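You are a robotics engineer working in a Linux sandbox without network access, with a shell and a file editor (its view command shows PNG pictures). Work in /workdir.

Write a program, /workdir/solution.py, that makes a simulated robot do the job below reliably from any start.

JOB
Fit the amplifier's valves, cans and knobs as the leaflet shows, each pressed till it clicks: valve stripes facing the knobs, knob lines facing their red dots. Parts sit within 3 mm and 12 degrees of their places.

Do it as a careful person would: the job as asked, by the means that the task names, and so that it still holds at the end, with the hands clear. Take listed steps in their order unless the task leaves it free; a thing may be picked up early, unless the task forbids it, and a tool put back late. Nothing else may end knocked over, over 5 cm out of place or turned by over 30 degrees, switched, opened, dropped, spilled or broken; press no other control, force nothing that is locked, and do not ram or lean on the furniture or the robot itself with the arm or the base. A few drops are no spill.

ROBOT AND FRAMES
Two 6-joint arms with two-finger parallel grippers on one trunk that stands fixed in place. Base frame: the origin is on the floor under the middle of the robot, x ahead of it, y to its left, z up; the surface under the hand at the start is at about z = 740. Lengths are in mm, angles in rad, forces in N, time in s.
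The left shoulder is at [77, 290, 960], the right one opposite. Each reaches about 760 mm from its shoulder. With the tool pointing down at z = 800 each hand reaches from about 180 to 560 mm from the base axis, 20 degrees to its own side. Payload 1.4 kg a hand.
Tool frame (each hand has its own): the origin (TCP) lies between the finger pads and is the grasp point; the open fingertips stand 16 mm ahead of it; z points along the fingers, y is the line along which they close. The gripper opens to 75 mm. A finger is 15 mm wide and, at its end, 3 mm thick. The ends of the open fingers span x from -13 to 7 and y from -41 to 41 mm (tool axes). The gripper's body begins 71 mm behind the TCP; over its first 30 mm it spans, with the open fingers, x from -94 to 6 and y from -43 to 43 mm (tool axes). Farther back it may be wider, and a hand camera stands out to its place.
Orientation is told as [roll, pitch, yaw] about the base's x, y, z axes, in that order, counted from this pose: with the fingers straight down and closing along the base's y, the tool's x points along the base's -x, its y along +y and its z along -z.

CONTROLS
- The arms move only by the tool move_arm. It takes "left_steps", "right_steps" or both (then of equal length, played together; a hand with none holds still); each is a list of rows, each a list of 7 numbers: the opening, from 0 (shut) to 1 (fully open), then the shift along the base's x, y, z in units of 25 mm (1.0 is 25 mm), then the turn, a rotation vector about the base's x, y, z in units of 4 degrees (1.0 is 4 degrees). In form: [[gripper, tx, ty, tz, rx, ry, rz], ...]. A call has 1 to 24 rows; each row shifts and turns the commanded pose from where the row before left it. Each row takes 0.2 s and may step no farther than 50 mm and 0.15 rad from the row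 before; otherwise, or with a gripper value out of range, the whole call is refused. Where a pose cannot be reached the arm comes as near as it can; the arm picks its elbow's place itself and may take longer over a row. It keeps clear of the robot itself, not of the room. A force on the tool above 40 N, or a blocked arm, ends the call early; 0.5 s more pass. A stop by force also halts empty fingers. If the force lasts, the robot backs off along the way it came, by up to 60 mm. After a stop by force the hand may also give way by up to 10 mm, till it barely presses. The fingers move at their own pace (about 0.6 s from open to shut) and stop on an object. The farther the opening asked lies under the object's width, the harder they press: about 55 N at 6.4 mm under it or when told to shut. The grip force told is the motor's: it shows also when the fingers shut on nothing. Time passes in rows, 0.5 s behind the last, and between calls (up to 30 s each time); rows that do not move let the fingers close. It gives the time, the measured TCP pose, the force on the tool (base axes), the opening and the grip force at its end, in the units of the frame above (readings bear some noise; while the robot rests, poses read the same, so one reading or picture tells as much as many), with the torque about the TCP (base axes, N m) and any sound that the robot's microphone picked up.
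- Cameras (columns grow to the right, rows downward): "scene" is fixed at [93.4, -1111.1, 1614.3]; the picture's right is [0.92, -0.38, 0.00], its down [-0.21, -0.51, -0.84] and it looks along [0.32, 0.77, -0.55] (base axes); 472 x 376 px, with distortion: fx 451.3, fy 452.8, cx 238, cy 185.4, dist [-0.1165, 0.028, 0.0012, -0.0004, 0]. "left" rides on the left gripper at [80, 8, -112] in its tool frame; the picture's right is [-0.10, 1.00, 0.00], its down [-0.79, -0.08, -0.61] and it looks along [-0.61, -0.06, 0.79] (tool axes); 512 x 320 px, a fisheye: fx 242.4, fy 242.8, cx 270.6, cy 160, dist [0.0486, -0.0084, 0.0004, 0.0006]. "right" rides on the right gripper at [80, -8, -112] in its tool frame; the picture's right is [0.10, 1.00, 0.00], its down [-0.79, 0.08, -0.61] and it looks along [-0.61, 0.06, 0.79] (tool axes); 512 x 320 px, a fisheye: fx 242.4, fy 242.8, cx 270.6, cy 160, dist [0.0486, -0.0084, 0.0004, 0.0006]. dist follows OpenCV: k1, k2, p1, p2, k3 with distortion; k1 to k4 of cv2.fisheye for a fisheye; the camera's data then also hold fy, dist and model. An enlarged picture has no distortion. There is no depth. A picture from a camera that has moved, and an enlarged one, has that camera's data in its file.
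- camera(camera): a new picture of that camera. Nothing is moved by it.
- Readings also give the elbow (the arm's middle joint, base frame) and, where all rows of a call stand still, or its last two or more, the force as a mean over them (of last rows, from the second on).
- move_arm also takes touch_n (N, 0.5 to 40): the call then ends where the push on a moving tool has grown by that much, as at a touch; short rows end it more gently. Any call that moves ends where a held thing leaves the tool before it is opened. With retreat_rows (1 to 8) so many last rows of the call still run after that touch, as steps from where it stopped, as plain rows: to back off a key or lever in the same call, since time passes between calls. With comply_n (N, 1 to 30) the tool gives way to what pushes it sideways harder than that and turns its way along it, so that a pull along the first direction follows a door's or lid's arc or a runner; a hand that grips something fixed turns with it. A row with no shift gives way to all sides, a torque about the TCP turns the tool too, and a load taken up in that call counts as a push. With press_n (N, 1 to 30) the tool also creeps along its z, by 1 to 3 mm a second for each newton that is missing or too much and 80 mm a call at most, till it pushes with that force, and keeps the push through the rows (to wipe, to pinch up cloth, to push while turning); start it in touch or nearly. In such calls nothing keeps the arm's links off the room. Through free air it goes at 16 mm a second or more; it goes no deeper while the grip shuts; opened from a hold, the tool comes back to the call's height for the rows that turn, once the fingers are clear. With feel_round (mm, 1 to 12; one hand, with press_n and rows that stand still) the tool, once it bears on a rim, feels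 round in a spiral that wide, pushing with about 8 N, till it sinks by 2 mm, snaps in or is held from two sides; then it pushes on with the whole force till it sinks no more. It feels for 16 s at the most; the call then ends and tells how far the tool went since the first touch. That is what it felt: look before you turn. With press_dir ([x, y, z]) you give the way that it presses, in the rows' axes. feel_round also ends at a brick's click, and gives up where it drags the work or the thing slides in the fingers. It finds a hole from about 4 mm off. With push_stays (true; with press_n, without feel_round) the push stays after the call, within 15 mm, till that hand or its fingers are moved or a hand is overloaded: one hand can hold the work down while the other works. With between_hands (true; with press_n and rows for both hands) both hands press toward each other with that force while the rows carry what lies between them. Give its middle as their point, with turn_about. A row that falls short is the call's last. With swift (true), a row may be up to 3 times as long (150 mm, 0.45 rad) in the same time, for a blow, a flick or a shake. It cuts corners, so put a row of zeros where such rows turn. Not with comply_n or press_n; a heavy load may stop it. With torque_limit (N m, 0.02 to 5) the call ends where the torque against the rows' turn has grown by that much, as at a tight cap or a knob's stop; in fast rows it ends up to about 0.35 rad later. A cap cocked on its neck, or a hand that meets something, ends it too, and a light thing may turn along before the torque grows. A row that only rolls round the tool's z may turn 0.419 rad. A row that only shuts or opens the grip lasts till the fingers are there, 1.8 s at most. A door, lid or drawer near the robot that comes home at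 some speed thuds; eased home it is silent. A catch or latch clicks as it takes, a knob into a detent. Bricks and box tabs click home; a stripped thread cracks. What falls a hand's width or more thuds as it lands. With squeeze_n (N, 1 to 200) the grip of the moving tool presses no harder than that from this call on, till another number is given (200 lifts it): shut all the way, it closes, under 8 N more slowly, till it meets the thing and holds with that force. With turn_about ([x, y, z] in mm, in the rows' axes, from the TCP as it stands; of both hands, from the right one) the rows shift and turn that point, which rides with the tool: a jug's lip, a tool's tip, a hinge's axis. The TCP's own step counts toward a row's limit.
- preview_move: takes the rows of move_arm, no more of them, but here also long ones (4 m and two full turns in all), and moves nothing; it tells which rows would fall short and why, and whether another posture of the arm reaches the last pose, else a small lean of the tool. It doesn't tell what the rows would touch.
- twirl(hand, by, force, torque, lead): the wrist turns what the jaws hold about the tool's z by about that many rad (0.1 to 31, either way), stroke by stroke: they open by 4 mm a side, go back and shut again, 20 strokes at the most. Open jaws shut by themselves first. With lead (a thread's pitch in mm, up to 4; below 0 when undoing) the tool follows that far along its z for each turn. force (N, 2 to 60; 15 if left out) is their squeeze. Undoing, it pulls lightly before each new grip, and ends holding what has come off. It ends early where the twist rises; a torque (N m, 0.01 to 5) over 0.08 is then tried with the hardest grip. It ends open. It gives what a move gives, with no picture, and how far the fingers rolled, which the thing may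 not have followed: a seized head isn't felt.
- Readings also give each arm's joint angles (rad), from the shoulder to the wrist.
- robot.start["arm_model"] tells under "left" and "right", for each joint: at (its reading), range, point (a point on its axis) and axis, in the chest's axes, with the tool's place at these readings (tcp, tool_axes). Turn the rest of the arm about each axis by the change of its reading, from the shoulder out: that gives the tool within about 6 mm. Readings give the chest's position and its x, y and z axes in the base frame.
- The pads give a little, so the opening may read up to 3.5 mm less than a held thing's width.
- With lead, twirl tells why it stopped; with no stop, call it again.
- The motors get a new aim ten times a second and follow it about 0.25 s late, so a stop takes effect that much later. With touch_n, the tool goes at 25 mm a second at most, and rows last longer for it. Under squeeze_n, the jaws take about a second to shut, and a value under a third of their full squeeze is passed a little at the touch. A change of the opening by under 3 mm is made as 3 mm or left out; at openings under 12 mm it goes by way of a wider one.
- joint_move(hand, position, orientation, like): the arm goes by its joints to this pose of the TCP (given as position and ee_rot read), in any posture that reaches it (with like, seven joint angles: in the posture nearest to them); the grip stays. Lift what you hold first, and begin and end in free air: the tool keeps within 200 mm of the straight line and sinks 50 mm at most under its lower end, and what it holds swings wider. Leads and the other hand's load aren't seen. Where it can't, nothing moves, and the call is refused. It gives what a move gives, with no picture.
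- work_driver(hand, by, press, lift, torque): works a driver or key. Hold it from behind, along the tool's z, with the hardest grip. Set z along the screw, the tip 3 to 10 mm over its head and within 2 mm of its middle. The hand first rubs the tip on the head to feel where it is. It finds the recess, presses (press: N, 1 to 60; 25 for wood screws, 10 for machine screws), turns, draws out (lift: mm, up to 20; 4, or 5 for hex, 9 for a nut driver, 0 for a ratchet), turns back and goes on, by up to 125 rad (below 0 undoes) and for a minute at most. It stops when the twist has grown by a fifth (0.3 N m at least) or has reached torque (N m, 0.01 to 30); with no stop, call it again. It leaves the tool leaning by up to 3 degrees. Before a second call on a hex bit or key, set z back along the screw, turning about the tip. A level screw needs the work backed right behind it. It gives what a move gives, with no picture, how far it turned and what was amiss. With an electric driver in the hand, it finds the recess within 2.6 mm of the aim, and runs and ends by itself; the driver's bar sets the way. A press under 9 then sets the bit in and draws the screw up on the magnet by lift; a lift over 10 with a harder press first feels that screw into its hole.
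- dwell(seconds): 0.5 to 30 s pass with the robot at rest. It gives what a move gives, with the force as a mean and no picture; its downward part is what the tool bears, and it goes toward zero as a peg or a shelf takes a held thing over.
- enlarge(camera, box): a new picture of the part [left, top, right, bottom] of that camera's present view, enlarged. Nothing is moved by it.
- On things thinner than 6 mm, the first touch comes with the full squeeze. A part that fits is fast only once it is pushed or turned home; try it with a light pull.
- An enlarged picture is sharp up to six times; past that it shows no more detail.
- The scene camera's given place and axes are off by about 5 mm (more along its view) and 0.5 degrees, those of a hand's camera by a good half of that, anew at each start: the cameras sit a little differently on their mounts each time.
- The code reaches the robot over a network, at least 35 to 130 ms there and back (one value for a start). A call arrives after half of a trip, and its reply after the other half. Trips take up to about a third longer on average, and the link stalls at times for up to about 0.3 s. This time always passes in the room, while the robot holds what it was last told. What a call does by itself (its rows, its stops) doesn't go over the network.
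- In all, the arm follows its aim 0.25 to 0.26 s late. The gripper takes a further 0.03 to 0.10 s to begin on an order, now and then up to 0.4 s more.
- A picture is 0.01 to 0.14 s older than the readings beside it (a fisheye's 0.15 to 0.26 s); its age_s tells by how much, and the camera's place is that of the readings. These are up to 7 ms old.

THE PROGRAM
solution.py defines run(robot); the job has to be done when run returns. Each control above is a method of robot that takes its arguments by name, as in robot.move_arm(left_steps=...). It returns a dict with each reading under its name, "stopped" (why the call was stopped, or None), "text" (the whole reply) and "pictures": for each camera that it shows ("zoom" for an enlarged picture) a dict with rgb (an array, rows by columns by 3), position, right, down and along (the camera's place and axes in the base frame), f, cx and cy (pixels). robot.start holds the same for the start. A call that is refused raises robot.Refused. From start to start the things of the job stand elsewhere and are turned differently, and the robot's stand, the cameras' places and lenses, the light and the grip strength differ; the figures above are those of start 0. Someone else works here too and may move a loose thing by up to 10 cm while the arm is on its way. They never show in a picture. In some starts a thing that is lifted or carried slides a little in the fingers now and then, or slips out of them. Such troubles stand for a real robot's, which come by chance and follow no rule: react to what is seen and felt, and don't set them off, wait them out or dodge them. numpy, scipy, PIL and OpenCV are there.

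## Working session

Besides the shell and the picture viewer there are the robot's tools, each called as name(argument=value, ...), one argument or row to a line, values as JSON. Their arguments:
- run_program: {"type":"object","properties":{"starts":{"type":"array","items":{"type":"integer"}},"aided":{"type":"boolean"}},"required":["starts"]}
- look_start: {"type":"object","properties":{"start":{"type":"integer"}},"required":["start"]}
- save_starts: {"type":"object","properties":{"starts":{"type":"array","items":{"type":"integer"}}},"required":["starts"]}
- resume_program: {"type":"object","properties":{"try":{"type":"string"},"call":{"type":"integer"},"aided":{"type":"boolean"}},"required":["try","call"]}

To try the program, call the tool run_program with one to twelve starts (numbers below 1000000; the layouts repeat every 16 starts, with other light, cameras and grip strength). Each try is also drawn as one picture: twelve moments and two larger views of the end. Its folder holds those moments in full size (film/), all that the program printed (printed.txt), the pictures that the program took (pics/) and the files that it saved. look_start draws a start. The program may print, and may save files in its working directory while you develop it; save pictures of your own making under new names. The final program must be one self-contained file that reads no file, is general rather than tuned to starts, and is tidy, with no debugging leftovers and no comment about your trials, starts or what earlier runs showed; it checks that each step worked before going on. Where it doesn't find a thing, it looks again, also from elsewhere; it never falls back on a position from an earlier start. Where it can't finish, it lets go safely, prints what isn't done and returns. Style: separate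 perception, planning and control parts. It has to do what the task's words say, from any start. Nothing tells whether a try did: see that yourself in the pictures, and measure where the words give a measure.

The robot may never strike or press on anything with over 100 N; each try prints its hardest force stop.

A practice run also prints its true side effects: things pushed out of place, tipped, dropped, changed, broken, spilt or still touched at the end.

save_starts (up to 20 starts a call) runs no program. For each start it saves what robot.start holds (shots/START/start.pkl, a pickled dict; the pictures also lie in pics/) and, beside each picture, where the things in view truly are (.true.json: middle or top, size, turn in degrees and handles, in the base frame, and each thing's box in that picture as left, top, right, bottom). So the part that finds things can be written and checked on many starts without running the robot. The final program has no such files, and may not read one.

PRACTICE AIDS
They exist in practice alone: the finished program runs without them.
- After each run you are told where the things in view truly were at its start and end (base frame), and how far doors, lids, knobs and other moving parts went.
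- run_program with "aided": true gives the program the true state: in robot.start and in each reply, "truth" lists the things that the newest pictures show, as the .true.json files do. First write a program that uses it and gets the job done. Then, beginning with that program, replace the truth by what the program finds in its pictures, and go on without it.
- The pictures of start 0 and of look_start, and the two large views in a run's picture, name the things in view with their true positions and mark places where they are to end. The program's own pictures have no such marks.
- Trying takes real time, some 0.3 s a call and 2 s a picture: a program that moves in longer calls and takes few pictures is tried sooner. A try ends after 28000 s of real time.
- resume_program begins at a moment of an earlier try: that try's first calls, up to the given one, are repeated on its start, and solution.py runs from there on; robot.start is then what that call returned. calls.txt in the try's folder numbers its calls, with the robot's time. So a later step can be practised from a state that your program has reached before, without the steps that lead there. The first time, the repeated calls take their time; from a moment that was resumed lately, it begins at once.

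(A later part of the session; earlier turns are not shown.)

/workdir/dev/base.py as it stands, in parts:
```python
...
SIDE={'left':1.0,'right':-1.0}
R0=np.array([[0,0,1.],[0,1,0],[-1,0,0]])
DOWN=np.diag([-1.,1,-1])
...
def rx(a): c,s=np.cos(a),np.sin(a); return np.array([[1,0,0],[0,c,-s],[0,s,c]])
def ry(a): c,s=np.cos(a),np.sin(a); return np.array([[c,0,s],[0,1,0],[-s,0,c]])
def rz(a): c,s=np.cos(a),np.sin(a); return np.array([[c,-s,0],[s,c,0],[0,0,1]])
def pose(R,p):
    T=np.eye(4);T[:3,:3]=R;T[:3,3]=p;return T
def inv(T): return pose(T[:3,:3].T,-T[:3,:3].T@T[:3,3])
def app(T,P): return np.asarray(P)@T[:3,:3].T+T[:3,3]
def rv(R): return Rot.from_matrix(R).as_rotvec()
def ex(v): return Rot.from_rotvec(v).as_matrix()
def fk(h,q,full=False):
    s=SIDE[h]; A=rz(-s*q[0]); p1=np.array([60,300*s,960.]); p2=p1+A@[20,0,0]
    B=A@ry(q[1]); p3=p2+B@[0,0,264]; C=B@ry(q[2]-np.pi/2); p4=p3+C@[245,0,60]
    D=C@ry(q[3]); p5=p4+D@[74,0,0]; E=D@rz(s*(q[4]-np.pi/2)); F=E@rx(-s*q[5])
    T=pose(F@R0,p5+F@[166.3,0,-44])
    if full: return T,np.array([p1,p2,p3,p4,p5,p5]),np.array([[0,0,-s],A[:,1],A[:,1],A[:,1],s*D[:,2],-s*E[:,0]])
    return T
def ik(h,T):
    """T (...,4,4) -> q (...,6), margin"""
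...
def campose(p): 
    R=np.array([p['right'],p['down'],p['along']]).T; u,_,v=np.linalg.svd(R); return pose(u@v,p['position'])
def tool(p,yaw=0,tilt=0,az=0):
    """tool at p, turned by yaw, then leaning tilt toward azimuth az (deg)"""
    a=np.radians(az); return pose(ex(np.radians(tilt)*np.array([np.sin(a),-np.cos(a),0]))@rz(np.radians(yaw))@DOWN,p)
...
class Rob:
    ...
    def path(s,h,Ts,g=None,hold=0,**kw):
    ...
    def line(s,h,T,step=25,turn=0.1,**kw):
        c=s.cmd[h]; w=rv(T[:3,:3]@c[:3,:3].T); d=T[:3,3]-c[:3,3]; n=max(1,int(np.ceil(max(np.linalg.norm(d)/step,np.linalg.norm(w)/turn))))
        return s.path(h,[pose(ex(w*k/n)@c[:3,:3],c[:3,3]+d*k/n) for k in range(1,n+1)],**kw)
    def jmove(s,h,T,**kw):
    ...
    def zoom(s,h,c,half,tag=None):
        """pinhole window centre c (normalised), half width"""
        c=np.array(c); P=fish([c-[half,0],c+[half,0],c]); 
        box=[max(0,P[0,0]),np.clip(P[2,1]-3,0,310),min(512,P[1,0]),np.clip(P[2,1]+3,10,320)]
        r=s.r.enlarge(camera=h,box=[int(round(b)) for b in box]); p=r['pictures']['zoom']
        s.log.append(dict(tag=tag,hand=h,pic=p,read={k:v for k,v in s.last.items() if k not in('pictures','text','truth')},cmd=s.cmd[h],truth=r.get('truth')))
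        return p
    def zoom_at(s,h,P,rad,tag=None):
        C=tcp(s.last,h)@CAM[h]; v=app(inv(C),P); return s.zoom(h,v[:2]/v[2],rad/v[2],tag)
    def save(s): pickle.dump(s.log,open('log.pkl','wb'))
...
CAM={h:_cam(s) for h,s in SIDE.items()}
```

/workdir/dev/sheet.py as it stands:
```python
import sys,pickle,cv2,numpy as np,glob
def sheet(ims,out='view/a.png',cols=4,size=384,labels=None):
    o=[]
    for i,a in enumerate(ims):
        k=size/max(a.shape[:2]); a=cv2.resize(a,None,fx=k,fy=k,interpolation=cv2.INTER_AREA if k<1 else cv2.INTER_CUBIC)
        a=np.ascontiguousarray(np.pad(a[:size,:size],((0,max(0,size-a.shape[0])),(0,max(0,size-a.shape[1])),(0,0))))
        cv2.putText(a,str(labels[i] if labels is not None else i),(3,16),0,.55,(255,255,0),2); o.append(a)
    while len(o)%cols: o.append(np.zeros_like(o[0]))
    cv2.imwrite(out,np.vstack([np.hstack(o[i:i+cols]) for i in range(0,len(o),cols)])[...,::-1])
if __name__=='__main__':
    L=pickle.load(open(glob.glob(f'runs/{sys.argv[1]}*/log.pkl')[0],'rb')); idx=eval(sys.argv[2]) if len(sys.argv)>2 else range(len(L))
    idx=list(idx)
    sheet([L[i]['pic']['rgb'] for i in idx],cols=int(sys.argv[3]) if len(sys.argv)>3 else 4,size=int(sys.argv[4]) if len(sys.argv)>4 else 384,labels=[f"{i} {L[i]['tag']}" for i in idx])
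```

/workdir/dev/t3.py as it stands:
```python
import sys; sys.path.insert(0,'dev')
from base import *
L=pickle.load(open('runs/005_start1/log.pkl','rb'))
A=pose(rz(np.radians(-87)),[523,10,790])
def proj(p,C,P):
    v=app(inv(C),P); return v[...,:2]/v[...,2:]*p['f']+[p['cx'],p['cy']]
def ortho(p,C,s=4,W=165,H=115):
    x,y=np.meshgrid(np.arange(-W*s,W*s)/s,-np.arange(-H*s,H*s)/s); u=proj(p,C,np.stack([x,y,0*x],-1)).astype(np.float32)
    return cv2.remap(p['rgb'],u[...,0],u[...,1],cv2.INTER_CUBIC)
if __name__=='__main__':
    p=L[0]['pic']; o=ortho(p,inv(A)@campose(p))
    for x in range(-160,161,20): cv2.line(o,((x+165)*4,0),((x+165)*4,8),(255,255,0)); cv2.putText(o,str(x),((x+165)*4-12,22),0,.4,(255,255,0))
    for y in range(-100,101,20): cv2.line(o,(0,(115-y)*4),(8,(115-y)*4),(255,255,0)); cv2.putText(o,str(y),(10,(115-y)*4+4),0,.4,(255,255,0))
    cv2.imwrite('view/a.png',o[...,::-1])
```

View /workdir/view/a.png

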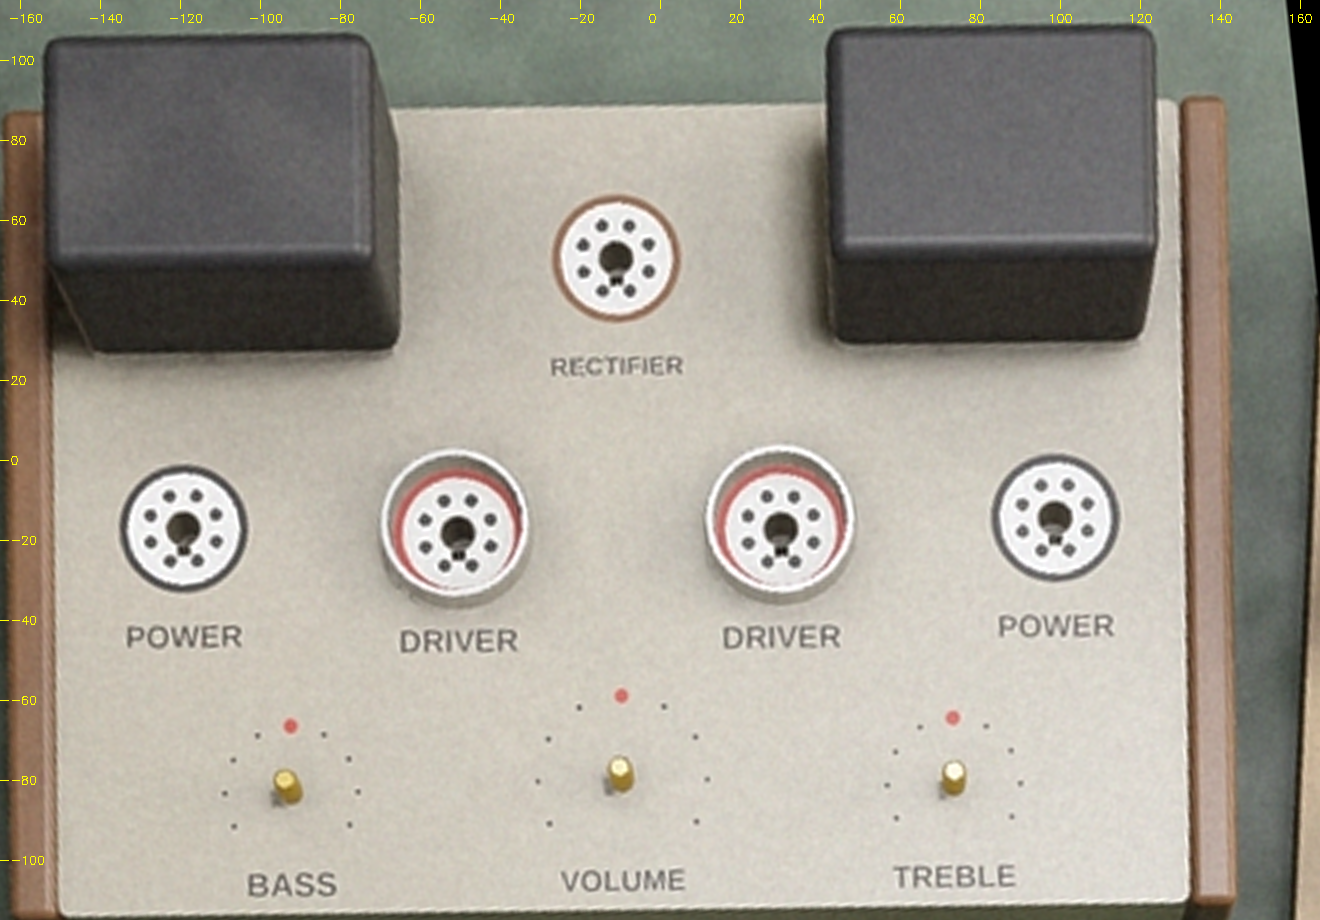

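```bash
cd /workdir; cat > dev/t4.py <<'E'
import sys; sys.path.insert(0,'dev')
from base import *
from t3 import L,A,proj,ortho
from scipy.optimize import least_squares
SO=np.array([[0,62],[-108,-4],[108,-4],[-40,-6],[40,-6]]); DI=[(-82,-70,16.5),(0,-68,21),(82,-70,16.5)]
def dots(SO,DI,rp=8.75):
    P=[];r=[]
    for c in SO:
        for k in range(8): a=np.radians(22.5+45*k); P.append([c[0]+rp*np.cos(a),c[1]+rp*np.sin(a),0]); r.append(1.4)
    for x,y,R in DI:
        for k in range(-4,5): a=np.radians(90+30*k); P.append([x+R*np.cos(a),y+R*np.sin(a),0]); r.append(1.7 if k==0 else .7)
    return np.array(P),np.array(r)
P0,RAD=dots(SO,DI)
ref=ortho(L[0]['pic'],inv(A)@campose(L[0]['pic']),1)[...,1].astype(np.float32)
ref=cv2.warpAffine(ref,np.vstack([cv2.getRotationMatrix2D((165,115),-0.7,1/1.008)])+[[0,0,10],[0,0,-12]],(330,230))
def bp(g,a=1,b=4): g=np.log(g+10); return cv2.GaussianBlur(g,(0,0),a)-cv2.GaussianBlur(g,(0,0),b)
REF=np.clip(bp(ref),-.15,.15)[25:215,35:295].copy(); REF[:60,:85]=0;REF[:60,175:]=0
def find(p,C,P,r,win):
    out=[]
    s=6
    for i,(c,rr) in enumerate(zip(P,r)):
        n=int((win+rr+1.5)*s); x,y=np.meshgrid(np.arange(-n,n+1)/s,np.arange(-n,n+1)/s); u=proj(p,C,c+np.stack([x,y,0*x],-1)).astype(np.float32)
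        if u.min()<1 or u.max()>510: continue
        g=cv2.remap(p['rgb'],u[...,0],u[...,1],cv2.INTER_CUBIC)[...,1].astype(np.float32)
        m=int((rr+1.3)*s); xx,yy=np.meshgrid(np.arange(-m,m+1)/s,np.arange(-m,m+1)/s); t=cv2.GaussianBlur((np.hypot(xx,yy)>rr).astype(np.float32),(0,0),.4*s)
        sc=cv2.matchTemplate(g,t,cv2.TM_CCOEFF_NORMED); _,mx,_,(a,b)=cv2.minMaxLoc(sc)
        if mx<.75 or min(a,b)==0 or max(a,b)==len(sc)-1 or np.median(g)<70: continue
        f=lambda l,c_,r_:(l-r_)/(2*(l-2*c_+r_))
        d=(np.array([a+f(*sc[b,a-1:a+2]),b+f(*sc[b-1:b+2,a])])-(len(sc)-1)/2)/s
        out.append((i,proj(p,C,c+[*d,0])))
    return out
def upd(C,x): return C@pose(ex(x[:3]/200),x[3:6])
obs=[];Cs=[]
for j,e in enumerate(L[1:]):
    p=e['pic']; C=inv(A)@campose(p); best=(-1,)
    for zz in (-20,-10,0,10,20):
      for a in range(-8,9,2):
        C2=pose(rz(np.radians(a)),[0,0,zz])@C; o=np.clip(bp(ortho(p,C2,1,130+45,95+45)[...,1].astype(np.float32)),-.15,.15)
        sc=cv2.matchTemplate(o,REF,cv2.TM_CCORR); _,mx,_,loc=cv2.minMaxLoc(sc)
        if mx>best[0]: best=(mx,pose(np.eye(3),[-(loc[0]-45),loc[1]-45,0])@C2)
    C=best[1]
    # patchwise
    for it in range(2):
        o=bp(ortho(p,C,1)[...,1].astype(np.float32)); rf=bp(ref); X=[];U=[]
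        for c in [*SO,*[d[:2] for d in DI]]:
            cx,cy=165+c[0],115-c[1]; t=rf[cy-22:cy+30,cx-22:cx+22]; w=np.pad(o,20)[cy-2-10:cy+50+10,cx-2-10:cx+42+10]
            sc=cv2.matchTemplate(w,t,cv2.TM_CCOEFF_NORMED); _,mx,_,loc=cv2.minMaxLoc(sc)
            if mx>.5: X.append([*c,0]);U.append(proj(p,C,np.array([c[0]+loc[0]-10,c[1]-loc[1]+10,0.])))
        if len(X)>=2: C=upd(C,least_squares(lambda x:np.r_[(proj(p,upd(C,x),np.array(X,float))-U).ravel(),x/10],np.zeros(6),loss='soft_l1').x)
    for win in (2.5,2,1,1):
        m=find(p,C,P0,RAD,win)
        if len(m)<6: break
        I=[i for i,_ in m];U=np.array([u for _,u in m]); r=least_squares(lambda x:np.r_[(proj(p,upd(C,x),P0[I])-U).ravel(),x/30],np.zeros(6),loss='cauchy',f_scale=.7); C=upd(C,r.x)
    print(j,len(m),round(float(np.median(np.abs(r.fun))),2),end=' | ')
    Cs.append(C); obs.append(m)
pickle.dump((Cs,obs),open('dev/ba.pkl','wb'))
ok=[j for j in range(len(Cs)) if len(obs[j])>=15]
def res(x,vec=False):
    P=P0+x[:P0.size].reshape(-1,3); out=[]
    for k,j in enumerate(ok):
        I=[i for i,_ in obs[j]];U=np.array([u for _,u in obs[j]]); out.append((proj(L[j+1]['pic'],upd(Cs[j],x[P0.size+6*k:][:6]),P[I])-U).ravel())
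    return np.r_[np.concatenate(out),x[:P0.size]/20]
r=least_squares(res,np.zeros(P0.size+6*len(ok)),loss='cauchy',f_scale=.4,max_nfev=12)
P=P0+r.x[:P0.size].reshape(-1,3); print('\nmed',np.median(np.abs(r.fun)))
for k in range(5): Q=P[8*k:8*k+8]; print(Q.mean(0),np.linalg.norm(Q-Q.mean(0),axis=1).mean())
for k in range(3): print(P[40+9*k:49+9*k].T)
for k,j in enumerate(ok): Cs[j]=upd(Cs[j],r.x[P0.size+6*k:][:6])
pickle.dump((Cs,obs,ok,P),open('dev/ba.pkl','wb'))
E
python3 dev/t4.py
```

```text
0 56 0.03 | 1 65 0.03 | 2 67 0.03 | 3 60 0.02 | 4 64 0.03 | 5 59 0.03 | 6 56 0.03 | 7 62 0.03 | 8 61 0.03 | 9 54 0.04 | 10 63 0.03 | 11 60 0.02 | 12 60 0.03 | 13 53 0.03 | 14 58 0.03 | 15 59 0.03 | 16 65 0.03 | 17 57 0.03 | 18 52 0.03 | 19 60 0.02 | 20 59 0.03 | 21 50 0.03 | 22 58 0.02 | 23 60 0.02 | 24 57 0.03 | 25 60 0.02 | 26 64 0.02 | 27 61 0.02 | 28 56 0.02 | 29 61 0.04 | 30 56 0.03 | 31 63 0.04 | 32 58 0.03 | 33 64 0.03 | 34 65 0.04 | 35 50 0.02 | 36 67 0.02 | 37 63 0.03 | 38 47 0.03 | 39 55 0.03 | 40 59 0.03 | 41 57 0.04 | 42 54 0.02 | 43 57 0.03 | 
med 0.016888612218224353
[-0.01 61.99 -0.  ] 8.782847891527844
[-108.02   -3.99   -0.01] 8.782384041969618
[107.99  -4.02  -0.01] 8.781130644706664
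[-40.    -6.01   0.01] 8.77936275501318
[40.01 -6.02  0.01] 8.77922846684788
[[-67.7  -65.5  -67.7  -73.78 -82.01 -90.21 -96.3  -98.51 -96.29]
 [-78.2  -69.99 -61.77 -55.7  -53.48 -55.71 -61.78 -70.   -78.21]
 [ -0.    -0.    -0.01  -0.01  -0.01   0.     0.02   0.01   0.  ]]
[[ 18.24  21.02  18.23  10.52   0.01 -10.49 -18.2  -20.98 -18.19]
 [-78.48 -67.98 -57.48 -49.77 -46.98 -49.77 -57.49 -67.98 -78.48]
 [ -0.    -0.01  -0.01  -0.01  -0.01  -0.01  -0.01  -0.    -0.01]]
[[ 96.3   98.52  96.3   90.22  82.01  73.79  67.72  65.52  67.73]
 [-78.2  -69.99 -61.77 -55.69 -53.49 -55.7  -61.77 -69.99 -78.2 ]
 [  0.01  -0.    -0.01  -0.01  -0.     0.     0.    -0.     0.  ]]
```

```bash
cd /workdir; cat > dev/t5.py <<'E'
import sys; sys.path.insert(0,'dev')
from base import *
from t3 import L
from scipy.optimize import least_squares
Cs,obs,ok,P=pickle.load(open('dev/ba.pkl','rb'))
E=L[1:]
def grav(h,q):
    T,p,a=fk(h,q,True)
    m=[(1,(p[1]+p[2])/2,1.5),(2,(p[2]+p[3])/2,1.0),(3,(p[3]+p[4])/2,.45),(4,p[4],.4),(5,app(T,[30,0,-100]),.7)]
    return np.array([sum(np.cross((c-p[j])/1000,[0,0,-9.81*w])@a[j] for k,c,w in m if k>=j) for j in range(6)])
def err(Ta,Tb): D=inv(Ta)@Tb; return np.r_[D[:3,3],np.degrees(rv(D[:3,:3]))]
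A=pose(rz(np.radians(-87)),[523,10,790])
for h in SIDE:
    J=[j for j in range(len(E)) if E[j]['hand']==h]
    Q=np.array([ik(h,campose(E[j]['pic'])@inv(CAM[h]))[0] for j in J]); G=np.array([grav(h,q) for q in Q])
    QT=np.array([ik(h,A@Cs[j]@inv(CAM[h]))[0] for j in J]); QC=np.array([ik(h,E[j]['cmd'])[0] for j in J])
    print(h); print(np.c_[np.degrees(QT-Q),G,np.degrees(QC-Q)][:12])
    for name in ('off','off+g','off+g+sign','off+g+lag','off+g+sign+links'):
        def model(x,k):
            q=Q[k]+x[:6]/57.3
            if 'g' in name.split('+'): q=q+x[16:22]*G[k]/57.3
            if 'sign' in name: q=q+x[22:28]*np.tanh(G[k]/.05)/57.3
            if 'lag' in name: q=q+x[22:28]*(QC[k]-Q[k])
            T=fk(h,q)
            if 'links' in name: T=pose(ex([x[28]/57.3,x[29]/57.3,0]),[0,0,0])@T
            return T@CAM[h]@pose(ex(x[6:9]/57.3),x[9:12])
        def res(x): 
            AA=A@pose(rz(x[12]/57.3),x[13:16])
            return np.r_[np.concatenate([err(model(x,k),AA@Cs[j])*[1,1,1,3,3,3] for k,j in enumerate(J)]),x/10,x[12:15]*2]
        r=least_squares(res,np.zeros(30)); e=r.fun[:6*len(J)].reshape(-1,6)/[1,1,1,3,3,3]
        print(name,'rms',e.std(0),'\n   off',r.x[:6],'cam',r.x[6:12],'amp',r.x[12:16],'\n   g',r.x[16:22],'s',r.x[22:30])
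E
python3 dev/t5.py
```

```text
left
[[  0.59  -2.69   5.71  -6.51  -0.29   3.62   0.     9.9    5.68   0.67  -0.48   0.25   0.07   0.09   0.24  -0.36  -0.01  -0.29]
 [  0.88  -3.19   7.05  -7.19   0.02   4.03   0.     9.71   4.91  -0.16  -0.41   0.17   0.29  -0.29   0.82  -0.57   0.22   0.15]
 [  0.46  -4.7    9.72  -8.38  -0.12   3.31   0.    10.94   5.21   0.18   0.25  -0.05  -0.12   0.24  -0.12  -0.49   0.1    0.45]
 [  1.25  -1.99   4.41  -5.64   0.16   4.36   0.     6.66   5.08   0.23  -0.59   0.18   0.23  -0.84   1.01  -0.65   0.07  -0.73]
 [  0.6   -7.56  15.53 -11.47  -0.06   3.44   0.    11.34   4.75  -0.03  -0.05   0.07  -0.06  -0.62   2.28  -1.26  -0.33   0.3 ]
 [  0.6   -2.6    5.15  -5.84   0.12   3.26   0.     7.74   5.6    0.61   0.42  -0.28   0.    -0.4    0.38  -0.19  -0.22   0.19]
 [  0.59  -2.74   5.86  -6.53   0.2    3.35   0.     9.21   5.34   0.31   0.38  -0.26  -0.03   0.28  -0.27   0.12  -0.11  -0.18]
 [ -0.07  -3.7    6.77  -6.61  -0.4    2.92   0.     8.22   5.18   0.11   0.51  -0.05  -0.09  -0.41   0.37   0.05   0.31   0.22]
 [  0.52  -4.01   8.83  -8.22  -0.33   3.67   0.    11.5    5.39   0.33  -0.61   0.16   0.25  -0.28   1.01  -0.76  -0.    -0.49]
 [  0.17  -2.95   5.66  -6.32  -0.47   3.19   0.     9.53   5.45   0.38  -0.23   0.1   -0.13  -0.75   0.92  -0.6   -0.42   0.38]
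 [  0.79  -5.82  12.37 -10.05  -0.2    3.97   0.    11.9    5.3    0.3   -0.49   0.09   0.12  -0.23   0.87  -0.43   0.05  -0.5 ]
 [  0.01  -2.5    4.52  -5.52  -0.31   2.93   0.     6.29   5.14   0.23   0.33  -0.17  -0.13  -0.56   0.75  -0.56  -0.14   0.39]]
off rms [1.8  2.12 1.4  0.16 0.15 0.16] 
   off [ 0.41 -2.05  0.33 -1.6  -0.31  2.9 ] cam [-0.17  0.52 -0.37 -1.02  3.58 -2.72] amp [ 0.11  2.29  3.24 23.97] 
   g [0. 0. 0. 0. 0. 0.] s [0. 0. 0. 0. 0. 0. 0. 0.]
off+g rms [1.59 1.53 0.86 0.26 0.21 0.17] 
   off [ 0.45 -4.65  3.43 -0.74 -0.23  2.83] cam [-0.21  0.62 -0.45 -0.91  2.96 -1.28] amp [ 0.13  1.44  2.02 28.  ] 
   g [-0.    0.21 -0.66  0.68 -0.19  0.81] s [0. 0. 0. 0. 0. 0. 0. 0.]
off+g+sign rms [1.58 1.53 0.85 0.25 0.21 0.19] 
   off [ 0.45 -2.32  1.7  -0.77 -0.23  2.81] cam [-0.18  0.63 -0.43 -0.9   3.03 -1.44] amp [ 0.13  1.43  2.01 28.04] 
   g [-0.    0.21 -0.66  0.83 -0.31 -0.12] s [-0.   -2.32  1.69 -0.04  0.07  0.16  0.    0.  ]
off+g+lag rms [1.52 1.39 0.86 0.26 0.22 0.2 ] 
   off [ 0.43 -4.91  4.48 -0.68 -0.26  2.88] cam [-0.2   0.55 -0.4  -0.97  3.26 -1.59] amp [ 0.1   1.33  1.88 29.16] 
   g [ 0.    0.23 -0.87  0.86 -0.18  0.44] s [-0.07 -0.17 -0.36 -0.23 -0.18 -0.3   0.    0.  ]
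off+g+sign+links rms [0.43 0.41 0.33 0.07 0.1  0.1 ] 
   off [-0.5   0.07 -0.05 -3.09 -0.71  2.62] cam [ 0.1   0.61 -0.56 -0.79 -2.03  4.39] amp [ 0.76  0.09 -0.01  7.53] 
   g [ 0.    0.04 -0.01  0.46  0.31  0.52] s [-0.    0.07 -0.05 -0.01  0.08  0.03 -0.09 -1.02]
right
[[-0.9   1.18  0.41 -0.41 -1.08  0.12  0.    8.02  5.3   0.29  0.2  -0.15  0.25  0.03  0.29 -0.49  0.16  0.19]
 [-0.4   0.64  1.63 -1.48 -1.43  0.54  0.    5.69  5.2   0.21 -0.34  0.13 -0.2  -0.61  0.65  0.12  0.04 -0.33]
 [-0.9   0.79  1.22 -1.04 -1.51  0.26  0.    9.1   4.82 -0.2  -0.36  0.09  0.16  0.51 -0.34  0.09  0.34  0.12]
 [-1.    0.97  0.9  -0.85 -1.3   0.22  0.    9.65  4.79 -0.25 -0.18  0.07  0.24  0.12  0.3  -0.41 -0.17  0.28]
 [-1.    0.78  1.4  -0.95 -1.47  0.38  0.   11.04  4.86 -0.12 -0.33  0.2   0.11 -0.11  1.03 -0.73  0.39 -0.31]
 [-0.7   1.12  0.18 -0.47 -1.19  0.37  0.   10.98  4.61 -0.45  0.18  0.    0.01  0.41 -0.36  0.28 -0.11  0.21]
 [-0.97  0.47  1.9  -1.31 -1.6   0.3   0.    9.58  5.01 -0.05 -0.54  0.09  0.21 -0.73  0.69 -0.53  0.2  -0.29]
 [-0.84  0.88  1.13 -0.78 -1.79 -0.03  0.   11.68  5.6   0.58 -0.52  0.24 -0.17  0.31 -0.07 -0.79  0.14 -0.54]
 [-1.    0.65  1.71 -1.28 -1.6   0.14  0.    8.96  5.03  0.03 -0.54  0.13  0.18 -0.67  0.76 -0.07  0.09  0.11]
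 [-0.48  0.71  0.91 -0.74 -1.32  0.53  0.    9.53  5.34  0.38 -0.23  0.09 -0.08  0.19  0.18 -0.46 -0.29  0.18]
 [-0.97  1.45 -0.52  0.32 -1.31  0.02  0.   11.27  5.11  0.04  0.53 -0.02 -0.18  0.79 -1.    0.61  0.34  0.35]
 [-0.84  0.93  0.83 -0.78 -1.19  0.39  0.    8.92  4.98 -0.09  0.02 -0.02  0.27 -0.23 -0.04 -0.04  0.03 -0.17]]
off rms [0.73 0.6  0.69 0.12 0.11 0.13] 
   off [-0.98  0.25  0.72  0.27 -1.53  0.53] cam [-0.17  0.07 -0.41  0.35 -1.48  4.67] amp [-0.07  0.34 -0.59  1.5 ] 
   g [0. 0. 0. 0. 0. 0.] s [0. 0. 0. 0. 0. 0. 0. 0.]
off+g rms [0.72 0.61 0.68 0.11 0.09 0.12] 
   off [-0.98  0.22  0.26  0.26 -1.51  0.53] cam [ 0.05  0.09 -0.41  0.36 -1.93  4.69] amp [-0.06  0.3  -0.52  1.56] 
   g [-0.   -0.    0.07  0.32  0.5   0.13] s [0. 0. 0. 0. 0. 0. 0. 0.]
off+g+sign rms [0.72 0.6  0.68 0.11 0.1  0.12] 
   off [-0.98  0.14  0.21  0.15 -1.52  0.51] cam [ 0.03  0.07 -0.41  0.35 -1.93  4.72] amp [-0.05  0.29 -0.5   1.1 ] 
   g [ 0.   -0.01  0.05  0.64  0.4   0.24] s [ 0.    0.14  0.21 -0.12  0.02 -0.02  0.    0.  ]
off+g+lag rms [0.55 0.51 0.37 0.09 0.09 0.08] 
   off [-0.97  0.31  0.5   0.25 -1.49  0.58] cam [-0.01  0.14 -0.52  0.45 -1.38  3.96] amp [-0.04  0.2  -0.34  1.85] 
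   g [0.   0.01 0.   0.29 0.4  0.27] s [-0.75 -0.07  0.06  0.01 -0.21  0.02  0.    0.  ]
off+g+sign+links rms [0.41 0.44 0.4  0.08 0.1  0.09] 
   off [-1.7  -0.65  0.7   0.97 -1.83  0.57] cam [-0.12  0.06 -0.4   0.36 -0.38  3.33] amp [-0.75 -0.06 -0.05 10.41] 
   g [-0.    0.05 -0.12  0.52  0.12  0.36] s [ 0.   -0.65  0.7  -0.07  0.02 -0.02 -0.45 -0.  ]
```

```bash
cd /workdir; cat > dev/t6.py <<'E'
import sys; sys.path.insert(0,'dev')
from base import *
from t3 import L
from scipy.optimize import least_squares
Cs,obs,ok,P=pickle.load(open('dev/ba.pkl','rb'))
E=L[1:]
def grav(h,q):
    T,p,a=fk(h,q,True)
    m=[(1,(p[1]+p[2])/2,1.5),(2,(p[2]+p[3])/2,1.0),(3,(p[3]+p[4])/2,.45),(4,p[4],.4),(5,app(T,[30,0,-100]),.7)]
    return np.array([sum(np.cross((c-p[j])/1000,[0,0,-9.81*w])@a[j] for k,c,w in m if k>=j) for j in range(6)])
def err(Ta,Tb): D=inv(Ta)@Tb; return np.r_[D[:3,3],np.degrees(rv(D[:3,:3]))]
A=pose(rz(np.radians(-87)),[523,10,790])
def fk2(h,q,tw,ln):
    s=SIDE[h]; e=lambda k:ex(tw[k]/57.3)
    A=e(0)@rz(-s*q[0]); p1=np.array([60,300*s,920.])+ln[0]; p2=p1+A@([20,0,40]+ln[1])
    B=A@e(1)@ry(q[1]); p3=p2+B@([0,0,264]+ln[2]); C=B@e(2)@ry(q[2]-np.pi/2); p4=p3+C@([245,0,60]+ln[3])
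    D=C@e(3)@ry(q[3]); p5=p4+D@([74,0,0]+ln[4]); E=D@e(4)@rz(s*(q[4]-np.pi/2)); F=E@e(5)@rx(-s*q[5])
    return pose(F@R0,p5+F@[166.3,0,-44])
G_=dict(off=(6,2),cr=(3,.4),ct=(3,3),base=(3,1),bt=(3,4),g=(6,.4),sign=(6,.3),lag=(6,.3),tw=(15,.5),ln=(12,1),gain=(6,.7),sin=(12,.3))
for h in SIDE:
    J=[j for j in range(len(E)) if E[j]['hand']==h]
    Q=np.array([ik(h,campose(E[j]['pic'])@inv(CAM[h]))[0] for j in J]); G=np.array([grav(h,q) for q in Q])
    QC=np.array([ik(h,E[j]['cmd'])[0] for j in J]); dQ=np.sign(np.diff(Q,axis=0,prepend=Q[:1]))
    for extra in ('','g','g lag','g sign','g lag tw','g lag ln','g lag gain','g lag sin'):
        names=('off cr ct base bt '+extra).split(); sig=np.concatenate([[G_[n][1]]*G_[n][0] for n in names])
        def un(x):
            d={n:np.zeros(v[0]) for n,v in G_.items()};i=0
            for n in names: d[n]=x[i:i+G_[n][0]];i+=G_[n][0]
            return d
        def model(d,k):
            q=Q[k]+(d['off']+d['g']*G[k]+d['sign']*np.where(np.arange(6)==0,dQ[k],np.tanh(G[k]/.05))+d['gain']*(Q[k]-Q.mean(0))+d['sin'][:6]*np.sin(Q[k])+d['sin'][6:]*np.cos(Q[k]))/57.3+d['lag']*(QC[k]-Q[k])
            return fk2(h,q,np.r_[d['base'],d['tw']].reshape(6,3),np.r_[d['bt'],d['ln']].reshape(5,3))@CAM[h]@pose(ex(d['cr']/57.3),d['ct'])
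        def res(x):
            d=un(x); return np.r_[np.concatenate([err(model(d,k),A@Cs[j])*[3,3,3,12,12,12] for k,j in enumerate(J)]),x/sig]
        r=least_squares(res,np.zeros(len(sig))); e=r.fun[:6*len(J)].reshape(-1,6)/[3,3,3,12,12,12]; d=un(r.x)
        print(h,extra,'cost',round(r.cost),'rms',e.std(0))
        if extra in('g lag','g lag gain'): print('    ',{n:d[n] for n in names})
        elif extra: print('    ',d[names[-1]])
E
python3 dev/t6.py
```

```text
left  cost 111 rms [0.43 0.39 0.39 0.08 0.11 0.11]
left g cost 90 rms [0.39 0.33 0.37 0.08 0.11 0.07]
     [-0.    0.03  0.02  0.25  0.19  0.51]
left g lag cost 52 rms [0.24 0.31 0.27 0.05 0.06 0.04]
     {'off': array([ 0.21,  0.23, -0.22, -3.16, -0.77,  3.29]), 'cr': array([-0.  ,  0.2 , -0.04]), 'ct': array([ 0.65, -1.54,  4.31]), 'base': array([ 0.05, -0.87, -0.05]), 'bt': array([-13.06,   8.2 ,  -6.66]), 'g': array([ 0.  ,  0.03, -0.  ,  0.26,  0.28,  0.28]), 'lag': array([-0.57, -0.04, -0.04, -0.08, -0.18, -0.07])}
left g sign cost 58 rms [0.26 0.28 0.28 0.07 0.07 0.06]
     [-0.08  0.   -0.01 -0.01  0.08  0.02]
left g lag tw cost 46 rms [0.23 0.29 0.26 0.05 0.04 0.05]
     [-0.07  0.02 -0.02 -0.05 -0.01  0.04 -0.16 -0.16  0.1   0.17 -0.41 -0.04 -0.19 -0.08 -0.04]
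left g lag ln cost 49 rms [0.24 0.29 0.26 0.05 0.06 0.04]
     [-0.18 -0.11 -0.38  0.03 -0.11  0.11 -0.2  -0.11 -0.22 -0.47 -0.11 -0.49]
left g lag gain cost 43 rms [0.22 0.29 0.26 0.04 0.04 0.04]
     {'off': array([ 0.24,  0.58, -0.4 , -3.05, -0.78,  3.33]), 'cr': array([-0.07,  0.19, -0.05]), 'ct': array([ 0.66, -1.58,  4.41]), 'base': array([-0.03, -1.05, -0.06]), 'bt': array([-12.78,   8.42,  -6.94]), 'g': array([-0.  ,  0.01,  0.02,  0.15,  0.07,  0.12]), 'lag': array([-0.5 , -0.03, -0.05, -0.09, -0.1 , -0.04]), 'gain': array([-0.12,  0.15,  0.04, -0.06, -0.48, -0.04])}
left g lag sin cost 44 rms [0.22 0.28 0.26 0.04 0.04 0.04]
     [-0.13  0.09 -0.06 -0.05 -0.12 -0.05 -0.03  0.02 -0.06  0.04  0.43 -0.02]
right  cost 111 rms [0.45 0.48 0.42 0.09 0.1  0.11]
right g cost 90 rms [0.39 0.47 0.37 0.07 0.09 0.1 ]
     [ 0.    0.05 -0.09  0.39  0.41  0.13]
right g lag cost 33 rms [0.25 0.26 0.11 0.04 0.05 0.06]
     {'off': array([-0.73, -0.49,  1.03,  0.83, -1.91,  0.29]), 'cr': array([-0.02, -0.1 , -0.13]), 'ct': array([ 1.35, -0.46,  3.14]), 'base': array([-0.23, -0.57, -0.18]), 'bt': array([ 3.97,  0.28, -7.28]), 'g': array([ 0.  ,  0.05, -0.08,  0.38,  0.51,  0.12]), 'lag': array([-0.64, -0.06, -0.01, -0.  , -0.23, -0.1 ])}
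right g sign cost 35 rms [0.23 0.22 0.18 0.06 0.06 0.06]
     [-0.11 -0.01  0.02 -0.02  0.01 -0.03]
right g lag tw cost 30 rms [0.23 0.24 0.11 0.04 0.05 0.05]
     [ 0.21 -0.03 -0.1   0.07  0.07  0.04 -0.18  0.05 -0.19 -0.04 -0.13  0.1   0.02 -0.01  0.1 ]
right g lag ln cost 32 rms [0.24 0.25 0.11 0.04 0.05 0.06]
     [ 0.29  0.09 -0.44 -0.08  0.09  0.1  -0.46  0.09 -0.12  0.11  0.09 -0.31]
right g lag gain cost 30 rms [0.23 0.23 0.11 0.04 0.04 0.06]
     {'off': array([-0.73, -0.58,  1.23,  0.89, -1.91,  0.27]), 'cr': array([-0.1 , -0.1 , -0.13]), 'ct': array([ 1.32, -0.34,  3.24]), 'base': array([-0.11, -0.71, -0.18]), 'bt': array([ 4.31,  0.56, -7.67]), 'g': array([ 0.  ,  0.07, -0.1 ,  0.19,  0.35,  0.32]), 'lag': array([-0.6 , -0.05,  0.01,  0.03, -0.17, -0.12]), 'gain': array([-0.08, -0.26, -0.16, -0.33, -0.3 ,  0.04])}
right g lag sin cost 30 rms [0.23 0.23 0.1  0.04 0.04 0.05]
     [ 0.1  -0.04  0.08 -0.04 -0.07  0.05  0.22  0.04  0.11  0.22  0.22  0.04]
```

```bash
cd /workdir; cat >> dev/base.py <<'E'
def view_poses(h,P,n,rng,dist=(150,190),zmin=880,el=(35,90),azs=None):
    s=SIDE[h]; out=[]
    for it in range(200000):
        p=P+[rng.uniform(-200,100),rng.uniform(-150,150),rng.uniform(0,200)]
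        az=np.degrees(np.arctan2(p[1]-300*s,p[0]-60))
        T=tool(p,az+rng.uniform(-110,110),rng.uniform(0,50),az+rng.uniform(-60,60))
        C=T@CAM[h]; v=app(inv(C),P); d=C[:3,3]-P; e=np.degrees(np.arcsin(d[2]/np.linalg.norm(d)))
        if p[2]<zmin or C[2,3]<zmin+20 or p[0]>680 or not dist[0]<np.linalg.norm(v)<dist[1] or v[2]<0 or abs(v[0]/v[2])>.45 or not -.55<v[1]/v[2]<-.25 or not el[0]<e<el[1] or ik(h,T)[1]<0.1: continue
        if any(np.dot(d,o[1])/np.linalg.norm(d)/np.linalg.norm(o[1])>np.cos(max(.05,.6-it/20000)) for o in out): continue
        out.append((T,d))
        if len(out)==n: break
    return [o[0] for o in out]
E
cat > solution.py <<'E'
import sys; sys.path.insert(0,'/workdir/dev')
from base import *
def run(robot):
    R=Rob(robot); rng=np.random.default_rng(1)
    tr=robot.start['truth']
    for h,s in SIDE.items():
        for t in tr:
            P=np.array(t['centre'])
            if 'board' in t['name'] or 'amplifier' in t['name'] or P[1]*s<0: continue
            knob='knob' in t['name']
            for T in view_poses(h,P,3,rng,dist=(170,230),zmin=880):
                R.jmove(h,T,hold=2); R.zoom_at(h,P,40 if knob else 70,t['name'])
        R.jmove(h,tool([290,400*s,990]))
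    # look at right gripper with the left camera
    G=tool([400,-90,980],0,0,0)
    R.jmove('right',G,hold=2)
    for T in (pose(rz(np.radians(-60))@ry(np.radians(-50))@DOWN,[370,110,1060]),pose(rz(np.radians(-85))@ry(np.radians(-50))@DOWN,[400,110,1060])):
        print(ik('left',T))
    T=pose(rz(np.radians(-75))@ry(np.radians(-60))@DOWN,[400,90,1060]); R.jmove('left',T,hold=2)
    for yaw,g in ((15,1),(15,0),(105,1),(105,0),(-60,0.5)):
        R.line('right',tool([400,-100,980],yaw,0,0),g=g,hold=4)
        R.zoom_at('left',np.array([400,-100,1060]),170,'grip'); R.zoom_at('left',np.array([400,-100,1005]),65,'grip'); R.zoom('right',[0,0.1],.55,'own')
    R.save()
E
```

```text
(no output)
```

run_program(
  starts=[1],
  aided=true,
)

```text
start 1: the program ran to its end; ended at 154 s after 88 calls; force stops 0; side effects: none; picture: runs/006_start1/film.png
truly, at the start (base frame, mm): valve amplifier middle [523.0, 10.0, 796.0], turned -87.0 degrees; rectifier valve middle [648.0, 225.0, 759.0], turned 91.0 degrees; power valve middle [383.0, 405.0, 755.0], turned 178.0 degrees; power valve middle [632.0, -310.0, 755.0], turned -5.0 degrees; driver valve middle [525.0, 304.0, 781.0], turned -75.0 degrees; driver valve middle [506.0, -365.0, 755.0], turned -87.0 degrees; screening can middle [525.0, 236.0, 792.0], turned -90.0 degrees; screening can middle [525.0, -196.0, 792.0], turned -90.0 degrees; tone knob middle [443.0, 240.0, 767.0], turned -120.0 degrees; volume knob middle [455.0, -196.0, 767.0], turned -120.0 degrees; tone knob middle [455.0, -264.0, 767.0], turned -35.0 degrees; valve board middle [525.0, 270.0, 749.0], turned -90.0 degrees; knob board middle [525.0, -230.0, 749.0], turned -90.0 degrees
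truly, at the end (base frame, mm): valve amplifier middle [523.0, 10.0, 796.0], turned -87.0 degrees; rectifier valve middle [648.0, 225.0, 759.0], turned 91.0 degrees; power valve middle [383.0, 405.0, 755.0], turned 178.0 degrees; power valve middle [632.0, -310.0, 755.0], turned -5.0 degrees; driver valve middle [525.0, 304.0, 781.0], turned -75.0 degrees; driver valve middle [506.0, -365.0, 755.0], turned -87.0 degrees; screening can middle [525.0, 236.0, 792.0], turned -90.0 degrees; screening can middle [525.0, -196.0, 792.0], turned -90.0 degrees; tone knob middle [443.0, 240.0, 767.0], turned -120.0 degrees; volume knob middle [455.0, -196.0, 767.0], turned -120.0 degrees; tone knob middle [455.0, -264.0, 767.0], turned -35.0 degrees; knob board middle [525.0, -230.0, 749.0], turned -90.0 degrees; valve board middle [525.0, 270.0, 749.0], turned -90.0 degrees
  unreachable -0.03790302654733546 [0.5  0.71 0.85 1.57 1.57 0.5 ]
  ! None ['right hand out of reach, approached as far as the arm can: row 12 (row 12: joint 4 at its end (1 is at the shoulder); short by 22.0 mm and 0.0 rad)']
(array([ 0.38, -0.15,  1.83,  0.71,  1.08, -0.47]), np.float64(0.8241291555870376))
(array([ 0.27,  0.18,  1.43,  1.13,  0.77, -1.05]), np.float64(0.4022444667082756))
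```

```bash
cd /workdir; python3 dev/sheet.py 006 "range(0,30)" 6 280; cp view/a.png view/b.png; python3 dev/sheet.py 006 "[30,31,32,33,34,35,36,37,39,40,42,43]" 4 400
```

```text
(no output)
```

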